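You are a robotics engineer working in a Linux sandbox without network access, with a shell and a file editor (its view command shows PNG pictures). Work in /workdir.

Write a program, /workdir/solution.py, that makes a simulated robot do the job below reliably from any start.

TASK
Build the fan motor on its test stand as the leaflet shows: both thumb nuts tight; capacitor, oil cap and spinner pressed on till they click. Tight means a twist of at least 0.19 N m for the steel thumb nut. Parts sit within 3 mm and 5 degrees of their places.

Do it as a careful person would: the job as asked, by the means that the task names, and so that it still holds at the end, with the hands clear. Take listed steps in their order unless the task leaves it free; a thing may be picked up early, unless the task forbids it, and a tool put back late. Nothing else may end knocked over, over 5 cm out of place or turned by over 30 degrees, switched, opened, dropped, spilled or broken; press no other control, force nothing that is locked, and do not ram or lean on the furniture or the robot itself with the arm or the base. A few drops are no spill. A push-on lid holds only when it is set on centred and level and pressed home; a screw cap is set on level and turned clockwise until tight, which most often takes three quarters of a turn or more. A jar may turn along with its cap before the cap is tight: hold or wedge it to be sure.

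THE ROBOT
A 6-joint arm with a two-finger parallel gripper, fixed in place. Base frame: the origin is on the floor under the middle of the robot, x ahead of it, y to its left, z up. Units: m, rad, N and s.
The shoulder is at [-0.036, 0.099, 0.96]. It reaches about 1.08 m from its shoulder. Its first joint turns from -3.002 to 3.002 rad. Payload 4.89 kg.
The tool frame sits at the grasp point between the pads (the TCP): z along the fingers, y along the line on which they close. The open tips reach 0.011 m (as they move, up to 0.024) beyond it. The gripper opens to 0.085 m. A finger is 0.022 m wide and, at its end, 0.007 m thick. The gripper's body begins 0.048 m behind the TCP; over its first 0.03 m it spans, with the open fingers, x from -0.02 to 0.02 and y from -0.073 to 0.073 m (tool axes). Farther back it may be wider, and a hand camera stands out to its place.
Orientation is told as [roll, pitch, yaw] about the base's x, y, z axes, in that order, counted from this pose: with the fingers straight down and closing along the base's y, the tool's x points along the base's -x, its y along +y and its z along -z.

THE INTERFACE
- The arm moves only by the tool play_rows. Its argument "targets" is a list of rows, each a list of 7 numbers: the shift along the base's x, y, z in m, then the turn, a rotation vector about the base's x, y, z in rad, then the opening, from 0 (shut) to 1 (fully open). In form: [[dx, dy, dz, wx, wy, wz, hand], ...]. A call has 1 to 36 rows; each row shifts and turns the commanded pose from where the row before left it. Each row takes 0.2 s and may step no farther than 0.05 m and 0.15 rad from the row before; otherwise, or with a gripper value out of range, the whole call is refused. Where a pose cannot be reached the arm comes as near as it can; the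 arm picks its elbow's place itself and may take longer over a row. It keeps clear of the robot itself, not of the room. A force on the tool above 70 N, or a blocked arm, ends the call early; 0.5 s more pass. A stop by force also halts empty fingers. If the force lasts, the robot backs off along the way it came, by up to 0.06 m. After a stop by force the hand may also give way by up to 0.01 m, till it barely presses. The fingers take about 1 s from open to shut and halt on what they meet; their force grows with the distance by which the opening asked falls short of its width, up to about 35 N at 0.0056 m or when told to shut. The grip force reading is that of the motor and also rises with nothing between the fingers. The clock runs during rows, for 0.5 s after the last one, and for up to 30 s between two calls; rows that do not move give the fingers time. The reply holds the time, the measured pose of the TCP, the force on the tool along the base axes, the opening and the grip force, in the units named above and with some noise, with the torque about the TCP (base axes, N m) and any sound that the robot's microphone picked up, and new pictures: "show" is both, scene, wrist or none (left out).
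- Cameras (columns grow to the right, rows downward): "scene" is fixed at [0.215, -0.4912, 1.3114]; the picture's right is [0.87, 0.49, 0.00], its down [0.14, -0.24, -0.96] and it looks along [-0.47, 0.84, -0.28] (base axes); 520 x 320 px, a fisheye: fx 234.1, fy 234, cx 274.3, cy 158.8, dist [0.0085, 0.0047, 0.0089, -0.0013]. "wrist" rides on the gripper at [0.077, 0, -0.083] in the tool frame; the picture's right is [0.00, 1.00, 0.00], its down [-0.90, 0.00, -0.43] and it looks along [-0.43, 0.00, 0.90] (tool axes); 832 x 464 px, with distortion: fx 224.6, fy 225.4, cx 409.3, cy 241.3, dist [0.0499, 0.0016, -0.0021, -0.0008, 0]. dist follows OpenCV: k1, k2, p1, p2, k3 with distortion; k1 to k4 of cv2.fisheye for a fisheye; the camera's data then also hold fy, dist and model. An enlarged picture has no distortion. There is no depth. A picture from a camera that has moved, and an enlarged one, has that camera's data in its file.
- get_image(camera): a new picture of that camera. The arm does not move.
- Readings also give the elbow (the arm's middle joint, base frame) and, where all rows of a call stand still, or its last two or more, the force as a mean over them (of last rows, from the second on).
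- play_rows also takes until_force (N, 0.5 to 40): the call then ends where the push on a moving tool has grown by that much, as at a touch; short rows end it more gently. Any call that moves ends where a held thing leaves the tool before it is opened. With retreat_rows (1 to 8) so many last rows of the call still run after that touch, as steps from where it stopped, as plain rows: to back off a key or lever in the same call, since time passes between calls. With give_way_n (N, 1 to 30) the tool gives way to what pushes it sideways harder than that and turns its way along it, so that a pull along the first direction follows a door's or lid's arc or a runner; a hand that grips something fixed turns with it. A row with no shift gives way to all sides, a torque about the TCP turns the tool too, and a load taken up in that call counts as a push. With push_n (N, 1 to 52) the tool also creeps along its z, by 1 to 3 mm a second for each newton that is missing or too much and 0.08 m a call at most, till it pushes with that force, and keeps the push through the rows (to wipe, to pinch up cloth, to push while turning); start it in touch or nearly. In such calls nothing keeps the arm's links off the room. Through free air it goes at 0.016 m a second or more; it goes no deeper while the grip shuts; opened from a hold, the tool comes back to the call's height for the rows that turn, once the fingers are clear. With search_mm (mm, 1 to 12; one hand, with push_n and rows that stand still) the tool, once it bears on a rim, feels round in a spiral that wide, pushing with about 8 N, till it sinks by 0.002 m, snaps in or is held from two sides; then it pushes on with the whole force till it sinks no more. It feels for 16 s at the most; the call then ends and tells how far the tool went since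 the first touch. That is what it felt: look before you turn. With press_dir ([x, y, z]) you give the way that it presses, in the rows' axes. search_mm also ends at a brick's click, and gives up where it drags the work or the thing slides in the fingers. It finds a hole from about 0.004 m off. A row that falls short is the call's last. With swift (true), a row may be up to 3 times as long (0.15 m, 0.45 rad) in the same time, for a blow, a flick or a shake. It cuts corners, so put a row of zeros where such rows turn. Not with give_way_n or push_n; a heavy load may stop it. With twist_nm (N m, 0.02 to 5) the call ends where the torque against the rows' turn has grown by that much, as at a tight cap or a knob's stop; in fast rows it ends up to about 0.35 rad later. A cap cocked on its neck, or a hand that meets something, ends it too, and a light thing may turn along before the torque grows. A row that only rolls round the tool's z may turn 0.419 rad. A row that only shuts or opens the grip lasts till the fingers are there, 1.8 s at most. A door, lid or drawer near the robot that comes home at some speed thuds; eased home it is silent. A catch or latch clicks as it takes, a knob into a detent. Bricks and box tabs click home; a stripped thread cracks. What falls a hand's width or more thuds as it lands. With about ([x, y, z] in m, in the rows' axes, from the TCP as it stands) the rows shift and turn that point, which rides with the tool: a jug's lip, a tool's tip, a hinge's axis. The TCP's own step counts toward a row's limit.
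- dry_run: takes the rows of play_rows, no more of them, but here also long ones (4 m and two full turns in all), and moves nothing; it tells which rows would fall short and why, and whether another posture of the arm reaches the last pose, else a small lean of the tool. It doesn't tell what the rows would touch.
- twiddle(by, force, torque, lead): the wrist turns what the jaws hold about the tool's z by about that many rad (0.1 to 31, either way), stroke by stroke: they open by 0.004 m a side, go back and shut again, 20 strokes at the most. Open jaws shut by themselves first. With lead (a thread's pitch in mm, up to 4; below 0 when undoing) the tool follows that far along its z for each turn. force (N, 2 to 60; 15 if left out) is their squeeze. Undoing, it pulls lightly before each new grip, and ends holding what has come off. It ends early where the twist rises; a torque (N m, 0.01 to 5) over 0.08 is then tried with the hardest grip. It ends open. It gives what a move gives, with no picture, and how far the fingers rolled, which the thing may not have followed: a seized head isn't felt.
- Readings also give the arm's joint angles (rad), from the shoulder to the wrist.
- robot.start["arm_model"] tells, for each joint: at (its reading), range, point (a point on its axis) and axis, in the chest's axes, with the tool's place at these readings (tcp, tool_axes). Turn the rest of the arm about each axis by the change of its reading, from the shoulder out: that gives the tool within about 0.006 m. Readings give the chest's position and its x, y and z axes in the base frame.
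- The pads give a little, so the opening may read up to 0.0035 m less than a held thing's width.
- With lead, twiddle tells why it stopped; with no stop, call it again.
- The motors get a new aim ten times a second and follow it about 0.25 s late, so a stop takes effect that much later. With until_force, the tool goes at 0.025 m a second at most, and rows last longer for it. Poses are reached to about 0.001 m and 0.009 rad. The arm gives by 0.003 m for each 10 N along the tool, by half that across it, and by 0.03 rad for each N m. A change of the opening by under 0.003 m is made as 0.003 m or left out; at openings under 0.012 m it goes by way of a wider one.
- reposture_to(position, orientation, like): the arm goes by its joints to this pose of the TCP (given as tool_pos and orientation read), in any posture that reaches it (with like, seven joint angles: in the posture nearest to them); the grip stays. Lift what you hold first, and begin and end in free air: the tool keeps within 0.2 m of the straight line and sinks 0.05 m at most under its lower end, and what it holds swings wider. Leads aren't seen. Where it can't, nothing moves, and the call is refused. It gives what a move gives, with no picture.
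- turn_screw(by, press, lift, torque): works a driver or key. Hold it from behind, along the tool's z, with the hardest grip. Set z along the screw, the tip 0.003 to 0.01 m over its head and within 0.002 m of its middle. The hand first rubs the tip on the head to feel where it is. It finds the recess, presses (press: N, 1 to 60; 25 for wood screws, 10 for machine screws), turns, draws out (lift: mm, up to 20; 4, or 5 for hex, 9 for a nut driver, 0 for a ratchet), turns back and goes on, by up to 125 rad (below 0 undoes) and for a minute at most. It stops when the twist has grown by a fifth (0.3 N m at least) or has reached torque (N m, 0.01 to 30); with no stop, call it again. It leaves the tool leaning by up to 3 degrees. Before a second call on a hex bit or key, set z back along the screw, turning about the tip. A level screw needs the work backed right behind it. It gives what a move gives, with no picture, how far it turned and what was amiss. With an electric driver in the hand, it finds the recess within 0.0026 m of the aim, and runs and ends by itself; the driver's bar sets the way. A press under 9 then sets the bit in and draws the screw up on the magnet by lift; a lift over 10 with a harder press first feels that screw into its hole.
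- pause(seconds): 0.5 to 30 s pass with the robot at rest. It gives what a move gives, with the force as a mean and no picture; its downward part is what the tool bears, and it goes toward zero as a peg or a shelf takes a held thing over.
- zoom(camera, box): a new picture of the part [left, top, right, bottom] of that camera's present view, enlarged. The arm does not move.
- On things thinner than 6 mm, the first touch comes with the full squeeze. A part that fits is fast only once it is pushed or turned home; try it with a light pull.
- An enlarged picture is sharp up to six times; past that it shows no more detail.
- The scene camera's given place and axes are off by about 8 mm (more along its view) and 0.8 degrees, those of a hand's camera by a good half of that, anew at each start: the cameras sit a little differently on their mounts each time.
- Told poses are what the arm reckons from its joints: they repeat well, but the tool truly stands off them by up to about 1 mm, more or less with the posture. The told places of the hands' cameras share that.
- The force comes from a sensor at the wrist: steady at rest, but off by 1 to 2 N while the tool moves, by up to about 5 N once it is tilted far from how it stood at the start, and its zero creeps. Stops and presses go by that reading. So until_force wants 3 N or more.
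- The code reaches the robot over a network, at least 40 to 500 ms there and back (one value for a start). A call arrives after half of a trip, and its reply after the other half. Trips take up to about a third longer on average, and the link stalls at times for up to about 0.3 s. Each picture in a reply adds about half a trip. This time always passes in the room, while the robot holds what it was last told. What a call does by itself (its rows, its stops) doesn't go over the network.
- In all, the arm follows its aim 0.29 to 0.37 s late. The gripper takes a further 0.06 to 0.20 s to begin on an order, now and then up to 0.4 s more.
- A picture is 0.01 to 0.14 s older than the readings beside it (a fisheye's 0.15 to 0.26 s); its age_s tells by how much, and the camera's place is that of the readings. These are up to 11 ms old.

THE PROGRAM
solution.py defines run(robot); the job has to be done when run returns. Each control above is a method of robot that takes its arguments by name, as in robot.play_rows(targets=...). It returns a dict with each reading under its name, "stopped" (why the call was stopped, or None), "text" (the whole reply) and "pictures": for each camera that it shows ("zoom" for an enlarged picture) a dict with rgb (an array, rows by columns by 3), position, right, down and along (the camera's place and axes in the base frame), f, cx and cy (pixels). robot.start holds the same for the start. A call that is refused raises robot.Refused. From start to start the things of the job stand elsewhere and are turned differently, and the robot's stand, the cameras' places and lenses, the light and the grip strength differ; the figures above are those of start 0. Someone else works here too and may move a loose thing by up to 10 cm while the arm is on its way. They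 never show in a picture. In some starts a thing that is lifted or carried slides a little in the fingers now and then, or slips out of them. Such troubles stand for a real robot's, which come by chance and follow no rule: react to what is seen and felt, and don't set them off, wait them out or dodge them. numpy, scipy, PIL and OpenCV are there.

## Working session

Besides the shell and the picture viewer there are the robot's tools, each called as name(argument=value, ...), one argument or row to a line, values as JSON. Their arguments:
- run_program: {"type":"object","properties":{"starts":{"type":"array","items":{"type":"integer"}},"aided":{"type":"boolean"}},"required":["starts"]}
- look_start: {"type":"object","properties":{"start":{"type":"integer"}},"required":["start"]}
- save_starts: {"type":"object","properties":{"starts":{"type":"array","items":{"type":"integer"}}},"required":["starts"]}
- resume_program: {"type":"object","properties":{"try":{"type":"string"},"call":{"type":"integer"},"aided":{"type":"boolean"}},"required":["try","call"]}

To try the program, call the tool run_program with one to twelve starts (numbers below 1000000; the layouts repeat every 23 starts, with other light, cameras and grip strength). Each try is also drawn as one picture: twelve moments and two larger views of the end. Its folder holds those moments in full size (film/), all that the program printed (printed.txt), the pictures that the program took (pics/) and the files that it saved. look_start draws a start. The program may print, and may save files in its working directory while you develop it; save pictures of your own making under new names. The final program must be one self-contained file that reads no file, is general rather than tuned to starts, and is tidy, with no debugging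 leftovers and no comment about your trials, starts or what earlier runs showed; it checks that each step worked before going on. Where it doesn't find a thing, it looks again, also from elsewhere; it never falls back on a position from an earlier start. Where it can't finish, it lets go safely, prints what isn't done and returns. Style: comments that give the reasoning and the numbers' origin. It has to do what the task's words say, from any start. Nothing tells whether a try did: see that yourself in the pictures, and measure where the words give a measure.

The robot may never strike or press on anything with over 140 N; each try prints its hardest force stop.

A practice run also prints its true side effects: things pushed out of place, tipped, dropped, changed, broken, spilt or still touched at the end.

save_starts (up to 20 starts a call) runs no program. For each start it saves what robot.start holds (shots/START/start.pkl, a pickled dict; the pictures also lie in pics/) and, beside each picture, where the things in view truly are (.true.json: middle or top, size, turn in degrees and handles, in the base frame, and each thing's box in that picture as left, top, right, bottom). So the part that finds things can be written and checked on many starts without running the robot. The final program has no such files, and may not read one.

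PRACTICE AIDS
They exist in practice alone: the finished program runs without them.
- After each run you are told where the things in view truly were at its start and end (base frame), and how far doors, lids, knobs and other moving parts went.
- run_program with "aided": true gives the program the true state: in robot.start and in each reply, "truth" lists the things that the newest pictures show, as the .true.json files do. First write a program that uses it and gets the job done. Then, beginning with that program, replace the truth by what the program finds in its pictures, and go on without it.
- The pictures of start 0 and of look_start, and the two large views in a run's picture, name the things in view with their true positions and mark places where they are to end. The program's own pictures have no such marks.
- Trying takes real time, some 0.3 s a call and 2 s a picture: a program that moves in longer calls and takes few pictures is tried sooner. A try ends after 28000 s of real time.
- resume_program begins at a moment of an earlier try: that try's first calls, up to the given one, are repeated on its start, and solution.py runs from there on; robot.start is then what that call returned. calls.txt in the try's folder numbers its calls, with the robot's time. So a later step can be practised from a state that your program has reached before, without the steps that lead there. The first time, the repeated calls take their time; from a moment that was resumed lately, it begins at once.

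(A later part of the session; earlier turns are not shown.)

```bash
cd /workdir; cat src/40_shape.py src/50_parts.py
```

```text
# -------------------------------------------------------------------- shapes

def circle(r, z, x=0.0, count=48):
    return np.array([x, 0, z]) + r * heading(np.arange(count + 1) * 2 * np.pi / count)


def octagon(length, width, chamfer=0.0):
    a, b = length / 2, width / 2
    half = [(a, chamfer - b), (a, b - chamfer), (a - chamfer, b), (chamfer - a, b)]
    half = np.array(half if chamfer else half[:2])
    return np.vstack([half, -half])


def beads(line, spacing, least=1):
    """Evenly spaced points along a polyline, and the stretch of line that each stands for."""
    run = np.r_[0, np.cumsum(np.linalg.norm(np.diff(line, axis=0), axis=1))]
    marks = np.linspace(0, run[-1], 2 * max(int(np.ceil(run[-1] / spacing)), least) + 1)
    points = np.stack([np.interp(marks, run, line[:, k]) for k in range(3)], -1)
    return points[1::2], np.diff(points[::2], axis=0)


class Shape:
    """A thing as upright tubes (x, y, radius, low, high), convex blocks (outline, low, high),
    a dome (radius, low, high) and further lines that show on it; given in mm, kept in m."""

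    def __init__(self, tubes=(), blocks=(), dome=None, lines=(), sheets=()):
        self.tubes = np.reshape(tubes, (-1, 5)) * MM
        self.blocks = [(outline * MM, low * MM, high * MM) for outline, low, high in blocks]
        self.dome = None if dome is None else np.array(dome) * MM
        self.sheets = [sheet * MM for sheet in sheets]
        lines = [line * MM for line in lines] + self.sheets
        for x, y, r, low, high in self.tubes:
            lines += [circle(r, z) + [x, y, 0] for z in ((low,) if dome else (low, high))]
        for outline, low, high in self.blocks:
            for a, b in zip(outline, np.roll(outline, -1, 0)):
                corners = np.array([[*a, low], [*b, low], [*b, high], [*a, high]])
                lines += [corners[:2], corners[1:3], corners[2:]]
        self.skin, self.sparse = self.cover(2 * MM), self.cover(4 * MM)
        low, high = self.skin.min(0), self.skin.max(0)
        self.height, self.middle = high[2], (low + high) / 2
        self.radius = np.linalg.norm(self.skin - self.middle, axis=1).max()
        self.spacing = np.clip(self.radius / 9, 1.2 * MM, 4 * MM)
        marks = [beads(line, self.spacing, min(len(line) // 3, 16)) for line in lines]
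        self.points, self.along = map(np.vstack, zip(*marks))
        self.axes = [beads(np.array([[x, y, low], [x, y, high]]), self.spacing)
                     for x, y, _, low, high in self.tubes]

    def cover(self, spacing):
        """Points all over the surface."""
        def hull(rim, low, high):
            rings = [rim * [1, 1, 0] + z * UP for z in
                     np.linspace(low, high, int((high - low) / spacing) + 2)]
            return [beads(ring, spacing)[0] for ring in rings] + lid(rings[0]) + lid(rings[-1])

        def lid(rim):
            middle = rim[:-1].mean(0)
            count = int(np.linalg.norm(rim - middle, axis=1).max() / spacing) + 1
            return [beads(middle + (rim - middle) * k / count, spacing)[0]
                    for k in range(1, count + 1)]

        points = [ring for sheet in self.sheets for ring in lid(sheet)]
        for x, y, r, low, high in self.tubes:
            points += hull(circle(r, 0) + [x, y, 0], low, high)
        for outline, low, high in self.blocks:
            points += hull(np.pad(np.vstack([outline, outline[:1]]), ((0, 0), (0, 1))), low, high)
        if self.dome is not None:
            r, low, high = self.dome
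            points += [beads(circle(r * np.cos(a), low + (high - low) * np.sin(a)), spacing)[0]
                       for a in np.linspace(0.2, 1.5, 7)]
        return np.vstack(points)

    def edges(self, eye):
        """Points and stretches of the edges seen from an eye; hidden ones have no length."""
        eye = eye[..., None, :]
        lead = eye.shape[:-2]
        points, along = [self.points], [self.along]
        for (x, y, r, _, _), (up, stretch) in zip(self.tubes, self.axes):
            dx, dy = eye[..., 0] - x, eye[..., 1] - y
            graze = np.arccos(np.minimum(r / np.hypot(dx, dy), 1))
            points += [up + r * heading(np.arctan2(dy, dx) + side * graze) for side in (-1, 1)]
            along += [stretch] * 2
        if self.dome is not None:
            r, low, high = self.dome
            size = np.array([r, r, high - low])
            sight = (eye - low * UP) / size
            far = np.linalg.norm(sight, axis=-1, keepdims=True)
            axes = np.swapaxes(frame(sight[..., 0, :], np.array([0.6, 0.8, 0.01])), -1, -2)
            rim, stretch = (v @ axes * np.sqrt(1 - far ** -2) for v in beads(circle(1, 0), 0.13))
            rim = rim + sight / far ** 2
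            points.append(rim * size + low * UP)
            along.append(stretch * size * (rim[..., 2:] > 0))
        points, along = (np.concatenate([np.broadcast_to(p, lead + p.shape[-2:]) for p in part], -2)
                         for part in (points, along))
        return points, along * ~self.hides(points, eye)[..., None]

    def contains(self, points, grow):
        """Whether each point lies within the tubes and blocks, grown by so much."""
        z, inside = points[..., 2], np.zeros(points.shape[:-1], bool)
        for x, y, r, low, high in self.tubes:
            inside |= (np.hypot(points[..., 0] - x, points[..., 1] - y) < r + grow) & (
                z > low - grow) & (z < high + grow)
        for outline, low, high in self.blocks:
            normals = unit(np.roll(outline, -1, 0) - outline)[:, ::-1] * [1, -1]
            inside |= (points[..., :2] @ normals.T < dot(outline, normals) + grow).all(-1) & (
                z > low - grow) & (z < high + grow)
        return inside

    def hides(self, points, eye, skin=0.15 * MM):
        """Whether the line from each point to the eye runs through the shape."""
        x, y, z = np.moveaxis(points, -1, 0)
        dx, dy, dz = np.moveaxis(eye - points, -1, 0) + 1e-9
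        hidden = np.zeros(dx.shape, bool)

        def crosses(low, high, enter, leave):
            a, b = (low + skin - z) / dz, (high - skin - z) / dz
            return (np.maximum(np.maximum(np.minimum(a, b), enter), 0)
                    < np.minimum(np.minimum(np.maximum(a, b), leave), 1))

        for cx, cy, r, low, high in self.tubes:
            a, b = dx * dx + dy * dy, (x - cx) * dx + (y - cy) * dy
            half = np.sqrt(np.maximum(b * b - a * ((x - cx) ** 2 + (y - cy) ** 2 - (r - skin) ** 2), 0))
            hidden |= crosses(low, high, (-b - half) / a, (-b + half) / a)
        for outline, low, high in self.blocks:
            enter, leave = 0.0, 1.0
            for corner, (ey, ex) in zip(outline, unit(np.roll(outline, -1, 0) - outline) * [-1, 1]):
                rate = dx * ex + dy * ey
                t = ((corner[0] - x) * ex + (corner[1] - y) * ey - skin) / rate
                enter = np.maximum(enter, np.where(rate < 0, t, 0))
                leave = np.minimum(leave, np.where(rate > 0, t, 1))
            hidden |= crosses(low, high, enter, leave)
        return hidden


def hidden(view, points, screens):
    """Which points the fingers or some (shape, pose) pairs hide in a view."""
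    return np.any([np.zeros(len(points), bool)] + [
        shape.hides(apply(inv(T), points), at(inv(T), view.eye)) for shape, T in (*screens, *view.screens)], 0)


def visible_edges(view, shape, T, screens=()):
    """The edges that a view shows, in the shape's own frame."""
    points, along = shape.edges(at(inv(T), view.eye))
    shown = along.any(1) & view.shows(view.project(apply(T, points)), -10)
    if shown.any():
        shown[shown] = ~hidden(view, apply(T, points[shown]), screens)
    return points[shown], along[shown]


def outline_in(view, T, points, along):
    """Edges in a view: their points, pixels, normals and lengths in pixels."""
    pixels = view.project(apply(T, points))
    run = (view.project(apply(T, points + 0.01 * along)) - pixels) * 100
    length = np.linalg.norm(run, axis=-1) * view.shows(pixels)
    return apply(T, points), pixels, unit(run[..., ::-1] * [-1, 1]), length


def nearest_edge(view, pixels, normals, reach):
    """Along each normal: how many pixels off the likeliest edge lies, and how clear it is (0..1)."""
    offsets = np.arange(-reach - 2, reach + 3.0)
    line = pixels[:, None] + offsets[:, None] * normals[:, None]
    left, middle, right = (sample(view.tone, line + k * normals[:, None, ::-1] * [-1, 1])
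                           for k in (-2, 0, 2))
    tone = (left + middle + right) / 3
    across = np.linalg.norm(tone[:, 3:-1] - tone[:, 1:-3], axis=2)
    along = np.linalg.norm((right - left)[:, 2:-2], axis=2) / 2
    # Grain makes steps of up to 0.025; an edge more than some 25 degrees askew is another one.
    clear = np.clip((across - 0.025) / 0.1, 0, 1) * np.clip(2.5 - 4 * along / (across + 1e-6), 0, 1)
    # The edge's place is read on the plain scale; the logarithm would draw it to the dark side.
    slope = np.linalg.norm(np.exp(tone[:, 2:]) - np.exp(tone[:, :-2]), axis=2)
    clear *= (slope[:, 1:-1] >= slope[:, :-2]) & (slope[:, 1:-1] > slope[:, 2:])
    best = (clear * np.exp(-(offsets[2:-2] / reach) ** 2)).argmax(1)
    rows = np.arange(len(best))
    fine = peak_offset(*(slope[rows, best + k] for k in range(3)))
    return best - reach + np.clip(fine, -0.5, 0.5), clear[rows, best]


def fit_edges(shape, T, views, reach=3 * MM, stiffness=None, screens=(), rounds=7):
    """Draws a pose onto the edges in the views; returns it with the edges' support.

    stiffness holds the pose to its start: one over the expected error, for three shifts and
    three turns in the base frame. screens are (shape, pose) pairs that may hide it.
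    The support is the share of its edges that the views bear out.
    """
    hold = np.diag([1 / 0.03] * 3 + [1 / 0.5] * 3) if stiffness is None else stiffness
    hold = hold.T @ hold
    moved = np.zeros(6)
    for k, band in enumerate(np.r_[np.geomspace(reach, 0.5 * MM, rounds - 1), 0.5 * MM]):
        if k % 4 == 0:
            edges = [visible_edges(view, shape, T, screens) for view in views]
        centre = at(T, shape.middle)
        terms, found, total = [], 0.0, 0.0
        for view, shown in zip(views, edges):
            if len(shown[0]) < 8:
                continue
            outline = outline_in(view, T, *shown)
            points, pixels, normals, length = (v[outline[3] > 0.3] for v in outline)
            if len(points) < 8:
                continue
            scale = view.scale(centre)
            width = max(band * scale, 2.0)
            off, clear = nearest_edge(view, pixels, normals, int(np.ceil(width)))
            flat = (pixels - view.centre) / view.f
            pull = np.c_[normals, -dot(normals, flat)] @ view.pose[:3, :3].T * view.scale(points)[:, None]
            terms.append((np.c_[pull, np.cross(points - centre, pull)], off, clear * length, width, scale))
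            found += np.sum(length / scale * clear * np.exp(-(off / (0.6 * width)) ** 2))
            total += np.sum(length / scale)
        step = np.zeros(6)
        for _ in range(4):
            H, g = hold.copy(), -hold @ moved
            for J, off, weight, width, scale in terms:
                # Each edge point counts as good to 0.5 mm for each millimetre of its length.
                w = weight / (1 + ((off - J @ step) / (0.35 * width)) ** 2) / scale ** 3 / (0.5 * MM) ** 2 / MM
                H += (J.T * w) @ J
                g += (J.T * w) @ off
            step = np.linalg.solve(H, g)
        moved += step
        T = pose(turn(step[3:]), centre + step[:3]) @ shift(*-centre) @ T
    # A few stray edges must not vouch for a thing that is all but hidden.
    return T, found / max(total, 0.035 * len(views))


def play_of(shape, T, pivot, shifts, turns):
    """The stiffness for fit_edges of a pose that may be off by these shifts, and by these
    rotation vectors about a pivot, and hardly in any other way."""
    lever = at(T, shape.middle) - pivot
    moves = np.array([[*s, 0, 0, 0] for s in shifts] + [[*np.cross(t, lever), *t] for t in turns])
    return np.linalg.inv(np.linalg.cholesky(moves.T @ moves + np.diag([0.1 * MM] * 3 + [0.002] * 3) ** 2))


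def edge_responses(view, centre, cell, half):
    """Around a point, at one pixel to the cell: how clearly an edge runs each of eight ways."""
    k = 1 / (cell * view.scale(centre))
    corner = view.project(centre) - half / k
    tone = cv2.GaussianBlur(view.tone, (0, 0), 0.4 / k) if k < 0.7 else view.tone
    tone = cv2.warpAffine(tone, k * np.c_[np.eye(2), -corner], (2 * half + 1,) * 2,
                          borderMode=cv2.BORDER_REPLICATE)
    gx, gy = (cv2.Sobel(tone, cv2.CV_32F, *d) / 4 for d in ((1, 0), (0, 1)))
    xx, xy, yy = dot(gx, gx), dot(gx, gy), dot(gy, gy)
    clear = np.clip((np.sqrt(xx + yy) - 0.04) / 0.14, 0, 1)
    maps = []
    for c, s, _ in heading(np.arange(8) * np.pi / 8):
        share = (c * c * xx + 2 * c * s * xy + s * s * yy) / (xx + yy + 1e-9)
        found = np.float32(clear * share ** 6)
        maps.append(0.4 * found + 0.6 * cv2.dilate(found, np.ones((3, 3))))
    return np.uint8(255 * np.array(maps)), corner, k


def scan(shape, turns, core, centre, span, views, keep=4):
    """Tries a shape in all these turns, with its core anywhere within span of a centre."""
    cell = np.clip(shape.radius / 18, 0.8 * MM, 3 * MM)
    steps = int(np.ceil(span / cell))
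    offsets = cell * np.mgrid[(slice(-steps, steps + 1),) * 3].reshape(3, -1).T
    offsets = offsets[np.linalg.norm(offsets, axis=1) <= 1.05 * steps * cell]
    poses = pose(turns, centre - turns @ core)
    scores = np.zeros((len(poses), len(offsets)), np.float32)
    reach = steps + 2
    for view in views:
        half = int(1.3 * (shape.radius + np.linalg.norm(core - shape.middle)) / cell) + reach
        maps, corner, k = edge_responses(view, centre, cell, half)
        patches = np.lib.stride_tricks.sliding_window_view(maps, (2 * reach + 1,) * 2, (1, 2))
        moves = (view.project(centre + offsets) - view.project(centre)) * k
        du, dv = np.clip(np.rint(moves).astype(int) + reach, 0, 2 * reach).T
        for first in range(0, len(poses), 200):
            lot = poses[first:first + 200]
            _, pixels, normals, length = outline_in(view, lot, *shape.edges(at(inv(lot), view.eye)))
            # Each outline is thinned to 64 points, evenly by length.
            run = np.cumsum(length, axis=1)
            picks = (run[:, None] < run[:, -1:, None] * (np.arange(64)[:, None] + 0.5) / 64).sum(2)
            pixels, normals = (np.take_along_axis(v, picks[..., None], 1) for v in (pixels, normals))
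            way = np.rint(np.arctan2(normals[..., 1], normals[..., 0]) * 8 / np.pi).astype(int) % 8
            u, v = np.clip(np.rint((pixels - corner) * k).astype(int) - reach, 0, 2 * (half - reach)).T
            share = patches[way, v.T, u.T].sum(1, dtype=np.uint16)[:, dv, du] / (64 * 255)
            scores[first:first + 200] += (share - 0.25) * np.sqrt(run[:, -1:] * k)
    place, best = scores.argmax(1), scores.max(1)
    poses[:, :3, 3] += offsets[place]
    probes = apply(poses, shape.middle + shape.radius * np.array([[0, 0, 0], [1, 0, 0], [0, 0, 1]]))
    chosen = []
    while len(chosen) < keep and np.isfinite(best).any():
        chosen.append(best.argmax())
        best[np.linalg.norm(probes - probes[chosen[-1]], axis=2).max(1) < 0.4 * shape.radius] = -np.inf
    return poses[chosen]


# ----------------------------------------------------------------- the parts
# Sizes in mm, measured on the parts themselves. Each part's origin is the middle of its foot
# as it sits in the motor, and brackets and stator have their holes on the x axis.

STUDS = (-36, 36)
SOCKET = (64, -40)


class Kind:
    """A kind of part.

    colour, patch: it shows a patch of this colour and radius (mm) around its core.
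    clear: the share of its edges that shows at least when it is in plain view.
    folds: it looks the same after a turn about z by 2 pi / folds (0: by any turn).
    reversible: it may go in either way up. fixed: it stands flat on the bench.
    vague: by how many degrees the pictures may mislead about its tilt.
    """

    def __init__(self, name, shape, colour, patch, clear, folds=0, reversible=False, fixed=False,
                 core=None, vague=2.5):
        self.name, self.shape, self.colour = name, shape, colour
        self.patch, self.clear, self.vague = patch * MM, clear, vague * DEG
        self.folds, self.reversible, self.fixed = folds, reversible, fixed
        self.core = shape.middle if core is None else core * MM * UP
        # Ranges of tilt, in lots; the likelier lots are searched first.
        if fixed:
            lots = [[(0, 0)]]
        elif folds:
            lots = [[(0, 20)], [(20, 60)], [(60, 100)]] + [[(100, 180)]] * (not reversible)
        else:
            lots = [[(0, 0), (0, 180)]]
        self.tilts = [np.array(lot) * DEG for lot in lots]

    def turns(self, least, most):
        """Rotations that cover all tilts between two angles, finely enough for a scan."""
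        fine = np.clip(6 * MM / self.shape.radius, 4 * DEG, 15 * DEG)
        step = 1.8 * fine if self.folds else fine
        most = min(most, 90 * DEG) if self.reversible else most
        axes = [np.cos(tilt) * UP + np.sin(tilt) * heading(azimuth)
                for tilt in np.linspace(least, most, int(np.ceil((most - least) / step)) + 1)
                for azimuth in np.linspace(0, 2 * np.pi, int(2 * np.pi * np.sin(tilt) / step) + 1, False)]
        tilts = swing(UP, np.array(axes) + [1e-6, 0, 0])
        yaws = np.arange(0, 2 * np.pi / self.folds, fine) if self.folds else np.zeros(1)
        return (tilts[:, None] @ spin(yaws)[:, :3, :3]).reshape(-1, 3, 3)


def ring(radius, height, bore):
    return Shape([(0, 0, radius, 0, height)], lines=[circle(bore, 0), circle(bore, height)])


def bracket(plate, posts):
    """A plate 6 thick with a bearing seat on top and a post round each hole."""
    seat = plate + 12
    return Shape([(x, 0, 7, *posts) for x in STUDS] + [(0, 0, 12, plate + 6, seat)],
                 [(octagon(88, 36), plate, plate + 6)],
                 lines=[circle(3.45, z, x) for x in STUDS for z in (0, max(posts[1], plate + 6))]
                 + [circle(8.05, seat), circle(4.7, plate)])


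def blade(quarter):
    edge = np.array([(13, 5.6, 5.3), (30, 20.4, 5.7), (47, 34.4, 6.8), (59, 37.2, 7.3),
                     (69.3, 27.6, 4.7), (74.2, 15, 2.5)])
    rim = np.vstack([edge[:1], edge * [1, -1, -1], [(76, 0, 0)], edge[::-1]]) + 10.5 * UP
    return apply(spin(quarter * np.pi / 2), rim)


STAND = Kind("test stand", Shape(
    [(x, 0, 2.9, 13, 103.5) for x in STUDS] + [(*SOCKET, 16.5, 13, 23.8)],
    [(octagon(169.6, 120), 0, 13)], lines=[circle(13.2, 23.8) + [*SOCKET, 0]]),
    "slate", 60, 0.58, folds=1, fixed=True, core=4)
# The two boards that the parts are laid out on, with their pegs, rails, posts and block.
BOARDS = (
    Kind("stator board", Shape(
        [(x, -100, 2.5, 9, 17) for x in (-90, -30, 30, 90)] + [(x, -35, 7, 9, 15) for x in (-90, -30)],
        [(octagon(240, 249.6), 0, 9)] + [(octagon(8, 50) + (x, -35), 9, 16) for x in (38, 82)]),
        "pine", 90, 0.4, folds=1, fixed=True, core=2),
    Kind("rotor board", Shape(
        [(-90, 0.5, 3, 9, 17), (40, 55.5, 2.7, 9, 19.5)],
        [(octagon(249.6, 269), 0, 9), (octagon(50, 50) + (-90, 76), 9, 30.5)],
        lines=[circle(6.5, 30.5) + (-90, 76, 0)]), "pine", 90, 0.4, folds=1, fixed=True, core=2))
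CAPACITOR = Kind("capacitor", Shape(
    [(0, 0, 13, 0.6, 39.3)], lines=[circle(13, 21.6), circle(13, 32), circle(11.1, 39.9)]),
    "blue", 20, 0.62)
MOUNT = Kind("rubber mount", ring(9, 14, 3.4), "grey", 9, 0.7, reversible=True)
REAR = Kind("red bracket", bracket(0, (6, 24)), "red", 30, 0.65, folds=2, core=8)
BEARING = Kind("bearing", ring(7.8, 14, 4.1), "bronze", 8, 0.7, reversible=True)
FELT = Kind("felt ring", ring(14, 7, 8.1), "white", 14, 0.8, reversible=True)
STATOR = Kind("stator", Shape(
    [(0, 0, 27.7, 0.5, 7), (0, 0, 27.7, 25, 31.5)], [(octagon(86, 58, 15), 7, 25)],
    lines=[circle(3.45, z, x) for x in STUDS for z in (7, 25)] + [circle(21.3, z) for z in (0.5, 31.5)]),
    "copper", 34, 0.55, folds=2, reversible=True, core=20)
ROTOR = Kind("rotor", Shape(
    [(0, 0, 3.6, 0, 19), (0, 0, 18.6, 19, 43), (0, 0, 3.8, 43, 81), (0, 0, 2.7, 81, 120)]),
    "grey", 22, 0.47, core=33)
SPACER = Kind("spacer", ring(7.1, 11, 4.2), "yellow", 8, 0.7, reversible=True)
FRONT = Kind("silver bracket", bracket(15, (0, 15)), "grey", 30, 0.62, folds=2, core=16)
NUT = Kind("thumb nut", Shape(
    [(0, 0, 7, 0, 8), (0, 0, 12.5, 8, 19)], lines=[circle(3.2, 0), circle(3.2, 19)]),
    "grey", 12, 0.68, core=13)
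CAP = Kind("oil cap", Shape(
    [(0, 0, 17.15, 0, 17)], lines=[circle(4.8, 17), circle(14.5, 0)]), "grey", 17, 0.75)
FAN = Kind("fan blade", Shape(
    [(0, 0, 15, 0, 28)], lines=[circle(3, 0), circle(3, 28)], sheets=[blade(k) for k in range(4)]),
    "teal", 65, 0.62, folds=4, core=5)
SPINNER = Kind("spinner", Shape(
    [(0, 0, 11, 0, 11.5)], dome=(11, 11.5, 20.3), lines=[circle(3, 0)]), "white", 11, 0.62,
    vague=22)

# The kit in the order of search: bold and plain things first, so that they cannot be taken for others.
KIT = ((FAN, 1), (REAR, 1), (CAPACITOR, 1), (SPACER, 1), (FELT, 2), (STATOR, 1), (FRONT, 1),
       (CAP, 1), (ROTOR, 1), (NUT, 2), (MOUNT, 2), (SPINNER, 1), (BEARING, 2))
```

```bash
cd /workdir; cat src/55_find.py src/70_steps.py
```

```text
# ------------------------------------------------------------- finding parts
# A colour is told by a = log(red / green) and b = log(green / blue). Shade hardly changes
# them, and a colour cast only shifts them; they are shifted back until felt is at (0, 0).

LEVEL = np.diag([30, 30, 30, 1e5, 1e5, 2.0])    # holds a fit upright
FLAT = np.diag([30, 30, 1e5, 1e5, 1e5, 2.0])    # and at its height, too
BENCH_COLOUR = np.array([0.40, 0.43])
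STAND_COLOUR = np.array([-0.13, -0.03])
COLOURS = {
    "slate": lambda a, b: (abs(a + 0.135) < 0.05) & (abs(b + 0.03) < 0.065),
    "grey": lambda a, b: (abs(a + 0.005) < 0.075) & (abs(b + 0.105) < 0.09),
    "white": lambda a, b: (abs(a) < 0.07) & (abs(b - 0.02) < 0.085),
    "red": lambda a, b: (a > 0.45) & (b < 0.25 * a),
    "teal": lambda a, b: (a < -0.3) & (abs(b + 0.05) < 0.15),
    "blue": lambda a, b: b < -0.3,
    "yellow": lambda a, b: (abs(a - 0.15) < 0.19) & (b > a + 0.45),
    "bronze": lambda a, b: (a > 0.25) & (b > a + 0.19) & (b < a + 0.7),
    "copper": lambda a, b: (a > 0.5) & (b > 0.55 * a) & (b < a + 0.2),
    "pine": lambda a, b: (abs(a - 0.16) < 0.1) & (abs(b - 0.27) < 0.15),
    "wood": lambda a, b: (a > 0.085) & (b > 0.45 * a + 0.08),
}


def chroma(rgb):
    tone = np.log(cv2.GaussianBlur(rgb.astype(np.float32), (0, 0), 1.3) + 8)
    return tone[..., :2] - tone[..., 1:]


def cast_by_bench(pictures):
    """The colour cast, from the commonest brown in some pictures: that of the bench top."""
    colours = np.vstack([chroma(rgb)[::4, ::4].reshape(-1, 2) for rgb in pictures])
    middle = BENCH_COLOUR + [0.05, 0.12]    # workshop light is warm
    for radius in (0.2, 0.15, 0.1):
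        near = np.linalg.norm(colours - middle, axis=1) < radius
        middle = np.median(colours[near], axis=0) if near.any() else middle
    return middle - BENCH_COLOUR


def cast_by_stand(views, stand):
    """The colour cast, more exactly, from the stand's plain plate."""
    spots = apply(stand, np.mgrid[-70:71:10, -45:46:10, 13:14].reshape(3, -1).T * MM)
    seen = [sample(chroma(view.rgb), view.project(spots)[None])[0][view.shows(view.project(spots))]
            for view in views]
    return np.median(np.vstack(seen), axis=0) - STAND_COLOUR


def paints(rgb, cast):
    """For each colour, the pixels that have it. Glare has no colour: it is steel or pale pine."""
    a, b = np.moveaxis(chroma(rgb) - cast, -1, 0)
    masks = {name: np.uint8(test(a, b)) for name, test in COLOURS.items()}
    masks["grey"] |= (rgb.min(2) > 240) | (rgb.min(2) > 215) & masks["white"]
    pale = (rgb[..., 0] > 235) & (b > 0.12)
    masks["pine"] |= pale
    masks["ground"] = masks["wood"] | masks["slate"] | pale
    return masks


def disc(radius):
    return cv2.getStructuringElement(cv2.MORPH_ELLIPSE, (2 * int(radius) + 1,) * 2)


def silhouette(view, points, grow):
    """The pixels that a thing covers, from the points of its skin."""
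    mask = np.zeros(view.rgb.shape[:2], np.uint8)
    pixels = view.project(points)
    shown = view.shows(pixels, 0)
    if shown.any():
        u, v = np.rint(pixels[shown]).astype(int).T
        mask[v, u] = 1
        mask = cv2.dilate(mask, disc((grow + 1.3 * MM) * view.scale(points[shown].mean(0))))
    return mask


def best_views(views, point, radius, most=5):
    """The views that show the most of a ball, from as many sides as can be."""
    def margin(view):
        pixel = view.project(point)
        return min(*pixel, *(view.size - pixel)) / abs(view.scale(point)) / radius

    left, chosen = sorted((v for v in views if margin(v) > 0.3), key=margin, reverse=True), []
    while left and len(chosen) < most:
        chosen.append(max(left, key=lambda v: min(margin(v), 1) * min(
            [angle(v.eye - point, other.eye - point) for other in chosen] + [0.5])))
        left.remove(chosen[-1])
    return chosen


class Thing:
    """A part, a board or the stand, where it is."""

    def __init__(self, kind, T, support=1.0):
        self.kind, self.pose, self.support = kind, T, support
        self.fitted = False

    @property
    def centre(self):
        return at(self.pose, self.kind.core)

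    @property
    def skin(self):
        return apply(self.pose, self.kind.shape.skin)


def screens(point, radius, things):
    """The things that may hide something of this radius at this point."""
    return [(t.kind.shape, t.pose) for t in things if t.kind not in BOARDS and np.linalg.norm(
        at(t.pose, t.kind.shape.middle) - point) < t.kind.shape.radius + radius + 0.02]


def spot_stand(view, bench):
    """Where a wide view shows a slate patch in a ring of wood, and how clearly (0 to 1)."""
    paint, middle = paints(view.rgb, cast_by_bench([view.rgb])), view.on_level(view.size / 2, bench)
    grid = Grid(middle - 0.6, middle + 0.6, 5 * MM)
    score = 1
    for mask, kernel in ((paint["slate"], disc(11)),
                         (paint["wood"] | paint["pine"], disc(28) - np.pad(disc(22), 6))):
        score = score * cv2.filter2D(np.float32(view.from_above(mask, grid, bench)), -1, kernel / kernel.sum())
    _, best, _, cell = cv2.minMaxLoc(score)
    return best, grid.points(cell, bench)


class Search:
    """Looks for parts in a set of views: colour proposes a place, and edges decide."""

    def __init__(self, views, bench, cast, known=(), stray=0.17, sought=None):
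        """Parts are sought no farther than stray from the boards and the stand. With a kind
        that is sought alone, its colour counts even on top of known things."""
        self.views, self.bench, self.known, self.stray = views, bench, [], stray
        self.spared = sought.colour if sought and sought.colour != "grey" else None
        # The kit is laid out no higher than the rotor board's block; a stray part may rest on anything.
        self.ceiling = max([bench + 30 * MM] + [t.skin[:, 2].max() for t in known if sought]) + 2 * MM
        corners = np.vstack([view.footprint(bench) for view in views])
        middle = np.median(corners, axis=0)
        self.grid = Grid(np.maximum(corners.min(0), middle - 0.65),
                         np.minimum(corners.max(0), middle + 0.65), 2 * MM)
        self.paint = {view: paints(view.rgb, cast) for view in views}
        self.taken = {view: np.zeros(view.rgb.shape[:2], np.uint8) for view in views}
        for thing in known:
            self.add(thing)
        self.backdrop = {view: self.wide_areas(view) for view in views}

    def add(self, thing):
        """Takes a thing as known. Parts may lie on a board, the stand's plate or the fan."""
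        self.known.append(thing)
        if thing.kind not in (FAN, *BOARDS):
            skin = thing.skin[thing.kind.shape.skin[:, 2] > (15 * MM if thing.kind is STAND else -1)]
            for view in self.views:
                covered = silhouette(view, skin, 1 * MM)
                if self.spared not in (None, thing.kind.colour):
                    covered &= ~self.paint[view][self.spared]
                self.taken[view] |= covered

    def wide_areas(self, view):
        """What is not wood and is wider than any part: floor, mat, leaflet, the hand itself."""
        cell = 3 * MM * view.scale(view.on_level(view.size / 2, self.bench))
        other = 1 - (self.paint[view]["ground"] | self.taken[view])
        other = cv2.resize(np.float32(other), None, fx=1 / cell, fy=1 / cell, interpolation=cv2.INTER_AREA)
        wide = np.uint8(cv2.GaussianBlur(other * (1 - cv2.resize(
            self.paint[view]["teal"], other.shape[::-1])), (0, 0), 8) > 0.66)
        joined = cv2.morphologyEx(np.uint8(other > 0.5), cv2.MORPH_OPEN, disc(1))
        for _ in range(24):
            wide = cv2.dilate(wide, np.ones((3, 3))) & joined
        return cv2.resize(cv2.dilate(wide, disc(1)), tuple(view.size), interpolation=cv2.INTER_NEAREST)

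    def share(self, masks, z, grid=None):
        """For each cell at height z, the share of the views in which it is marked."""
        grid = grid or self.grid
        seen, marked = np.zeros((2, *grid.shape), np.float32)
        for view, mask in zip(self.views, masks):
            part, cells = grid.window(view.footprint(z))
            if min(part.shape) > 0:
                flat = view.from_above(mask + 1, part, z)
                seen[cells] += flat > 0
                marked[cells] += flat > 1
        return marked / (seen + 0.5) * (seen > 1)

    def seeds(self, kind):
        """Places where the views agree on a patch of the part's colour and size, clearest first."""
        masks = [self.paint[view][kind.colour] & ~self.taken[view] for view in self.views]
        if kind.colour in ("grey", "white"):
            masks = [mask & ~self.backdrop[view] for view, mask in zip(self.views, masks)]
        levels = np.arange(self.bench + 8 * MM, self.ceiling + 32 * MM, 4 * MM)
        sigma, strength = 0.6 * kind.patch / self.grid.cell, []
        for z in levels:
            agreed = self.share(masks, z) ** 2
            strength.append(cv2.GaussianBlur(agreed, (0, 0), sigma)
                            - cv2.GaussianBlur(agreed, (0, 0), 2 * sigma))
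        level, best = np.argmax(strength, axis=0), np.max(strength, axis=0)
        peaks = (best == cv2.dilate(best, np.ones((2 * int(1.5 * sigma) + 1,) * 2))) & (best > 0.004)
        seeds = [self.grid.points([u, v], levels[level[v, u]])
                 for v, u in sorted(np.argwhere(peaks), key=lambda cell: -best[tuple(cell)])]
        homes = np.vstack([thing.skin[::20] for thing in self.known if thing.kind.fixed])
        return [seed for seed in seeds if np.linalg.norm(homes - seed, axis=1).min() < self.stray]

    def slab(self, kind):
        """The stand or a board, or None: each large patch of its colour is tried turned four ways."""
        agreed = self.share([self.paint[view][kind.colour] for view in self.views], self.bench + 0.01)
        agreed = cv2.morphologyEx(np.uint8(agreed > 0.4), cv2.MORPH_OPEN, disc(3))
        fits = []
        for contour in cv2.findContours(agreed, cv2.RETR_EXTERNAL, cv2.CHAIN_APPROX_NONE)[0]:
            middle, size, yaw = cv2.minAreaRect(contour)
            middle = self.grid.points(middle, self.bench)
            free = all(np.linalg.norm(t.centre - middle) > 0.1 for t in self.known if t.kind.fixed)
            if min(size) * self.grid.cell < 1.2 * kind.patch or not free:
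                continue
            views = best_views(self.views, middle, kind.patch, 8)
            rough = [shift(*middle) @ spin(yaw * DEG + k * np.pi / 2) for k in range(4)]
            rough += list(scan(kind.shape, kind.turns(0, 0), kind.core, middle + kind.core, 0.03, views))
            for T in rough:
                T[2, 3] = self.bench
                fits.append(fit_edges(kind.shape, T, views, 8 * MM, FLAT, rounds=8))
        if fits:
            T, support = fit_edges(kind.shape, max(fits, key=lambda fit: fit[1])[0], self.views, 3 * MM, FLAT)
            if support > 0.6 * kind.clear:
                return Thing(kind, T, support)
        return None

    def stands_out(self, thing, views):
        """Whether a thing shows its colour, and the bench or something known shows around it."""
        contrast, ground = [], []
        for view in views:
            inner = silhouette(view, thing.skin, 0) > self.taken[view]
            outer = silhouette(view, thing.skin, 7 * MM) > silhouette(view, thing.skin, 2 * MM)
            if inner.any() and outer.any():
                paint = self.paint[view]
                contrast.append(paint[thing.kind.colour][inner].mean() - paint[thing.kind.colour][outer].mean())
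                ground.append((paint["ground"] | paint["teal"] | self.taken[view])[outer].mean())
        return len(ground) > 0 and np.mean(contrast) > 0.06 and np.mean(ground) > 0.35

    def settle(self, kind, T, views):
        """Fits a rough pose; what nearly stands upright is also tried as standing quite upright."""
        shape, hiding = kind.shape, screens(at(T, kind.core), kind.shape.radius, self.known)
        reach = max(2 * MM, shape.radius / 14)
        things = [Thing(kind, *fit_edges(shape, T, views, reach, screens=hiding))]
        T = things[0].pose
        if angle(T[:3, 2], UP) < kind.vague:
            T = pose(swing(T[:3, 2], UP) @ T[:3, :3], at(T, kind.core)) @ shift(*-kind.core)
            T, support = fit_edges(shape, T, views, reach, LEVEL, hiding)
            things.append(Thing(kind, T, support + 0.03))
        return [t for t in things if self.bench - 2 * MM < t.skin[:, 2].min() < self.ceiling]

    def match(self, kind, seed, tilts, views, guesses=()):
        """The pose near a seed whose edges the views bear out best, or None."""
        poses = list(guesses)
        for least, most in tilts:
            poses += list(scan(kind.shape, kind.turns(least, most), kind.core,
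                               seed - min(0.25 * kind.patch, 8 * MM) * UP, 4 * MM + 0.4 * kind.patch,
                               views, 4 if most else 1))
        return max((thing for T in poses for thing in self.settle(kind, T, views)),
                   key=lambda thing: thing.support, default=None)

    def recognise(self, kind, seed, tilts, guesses=()):
        """A part of this kind near a seed, or None."""
        views = best_views(self.views, seed, kind.patch)
        best = self.match(kind, seed, tilts, views, guesses) if len(views) > 1 else None
        if best and best.support > 0.55 * kind.clear and self.stands_out(best, views):
            return best
        return None

    def find(self, kind, count, thorough):
        """Up to count parts of a kind: only clear ones, or else the best at any tilt."""
        if kind.fixed:
            return [thing for thing in [self.slab(kind)] if thing]
        seeds, found = self.seeds(kind), []
        for tilts in kind.tilts if thorough else kind.tilts[:1]:
            for seed in seeds[:count + (3 if kind.folds else 6)]:
                thing = self.recognise(kind, seed, tilts)
                if thing is None:
                    continue
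                rivals = [t for t in found if np.linalg.norm(t.centre - thing.centre) < kind.patch]
                if all(rival.support < thing.support for rival in rivals):
                    found = [t for t in found if t not in rivals] + [thing]
                found.sort(key=lambda t: -t.support)
                if len(found) >= count and found[count - 1].support > kind.clear:
                    return found[:count]
        return [thing for thing in found if thorough or thing.support > kind.clear][:count]

    def complete(self, wanted):
        """Adds what is lacking of (kind, count) pairs. Doubtful things are left till the end,
        when everything that they might be taken for is known."""
        for thorough in (False, True):
            for kind, count in wanted:
                lacking = count - sum(thing.kind is kind for thing in self.known)
                for thing in self.find(kind, lacking, thorough) if lacking > 0 else ():
                    self.add(thing)


# ---------------------------------------------------------------- the leaflet

class Step:
    """A part and its place on the stand, in mm.

    z: the height of its foot when it is home. entry: the same when it first meets stud, shaft
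    or seat. guide: the kind of part that centres it at home. slides: it may be let go this far
    above home, where the hand would meet something, and slides the rest. turns: the last
    stretch, which it is screwed down.
    """

    def __init__(self, kind, z, entry, x=0, y=0, on_shaft=False, guide=None, slides=0, clicks=False, turns=0):
        self.kind, self.on_shaft, self.guide, self.clicks = kind, on_shaft, guide, clicks
        self.place = shift(x * MM, y * MM, z * MM)
        self.rise, self.slides, self.turns = (entry - z) * MM, slides * MM, turns * MM

    def goals(self, stand):
        """Where the part may be let go, with the costs."""
        above = np.linspace(0, self.slides, int(np.ceil(self.slides / (4 * MM))) + 1)
        return [(stand @ self.place @ shift(z=self.turns + z) @ likenesses(self.kind), (z > 0) + 60 * z)
                for z in above]


ROTOR_STEP = Step(ROTOR, 29.5, 57.5, guide=FELT)
STEPS = (
    Step(CAPACITOR, 13.5, 23.5, *SOCKET, clicks=True),
    *(Step(MOUNT, 13.5, 104, x, slides=16) for x in STUDS),
    Step(REAR, 27.5, 104),
    Step(BEARING, 33.2, 39.5, guide=REAR),
    Step(FELT, 39.5, 47.2, guide=BEARING, slides=2.5),
    Step(STATOR, 45, 97),
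    ROTOR_STEP,
    Step(SPACER, 72.5, 150, on_shaft=True, slides=12),
    Step(FRONT, 69.5, 135, on_shaft=True),
    *(Step(NUT, 91, 104, x, turns=5.3) for x in STUDS),
    Step(BEARING, 91, 150, on_shaft=True, guide=FRONT),
    Step(FELT, 97, 150, on_shaft=True, guide=BEARING, slides=2.5),
    Step(CAP, 90.3, 150, on_shaft=True, guide=FELT, clicks=True),
    Step(FAN, 111.2, 150, on_shaft=True, guide=ROTOR),
    Step(SPINNER, 141, 150, on_shaft=True, guide=ROTOR, clicks=True))
```

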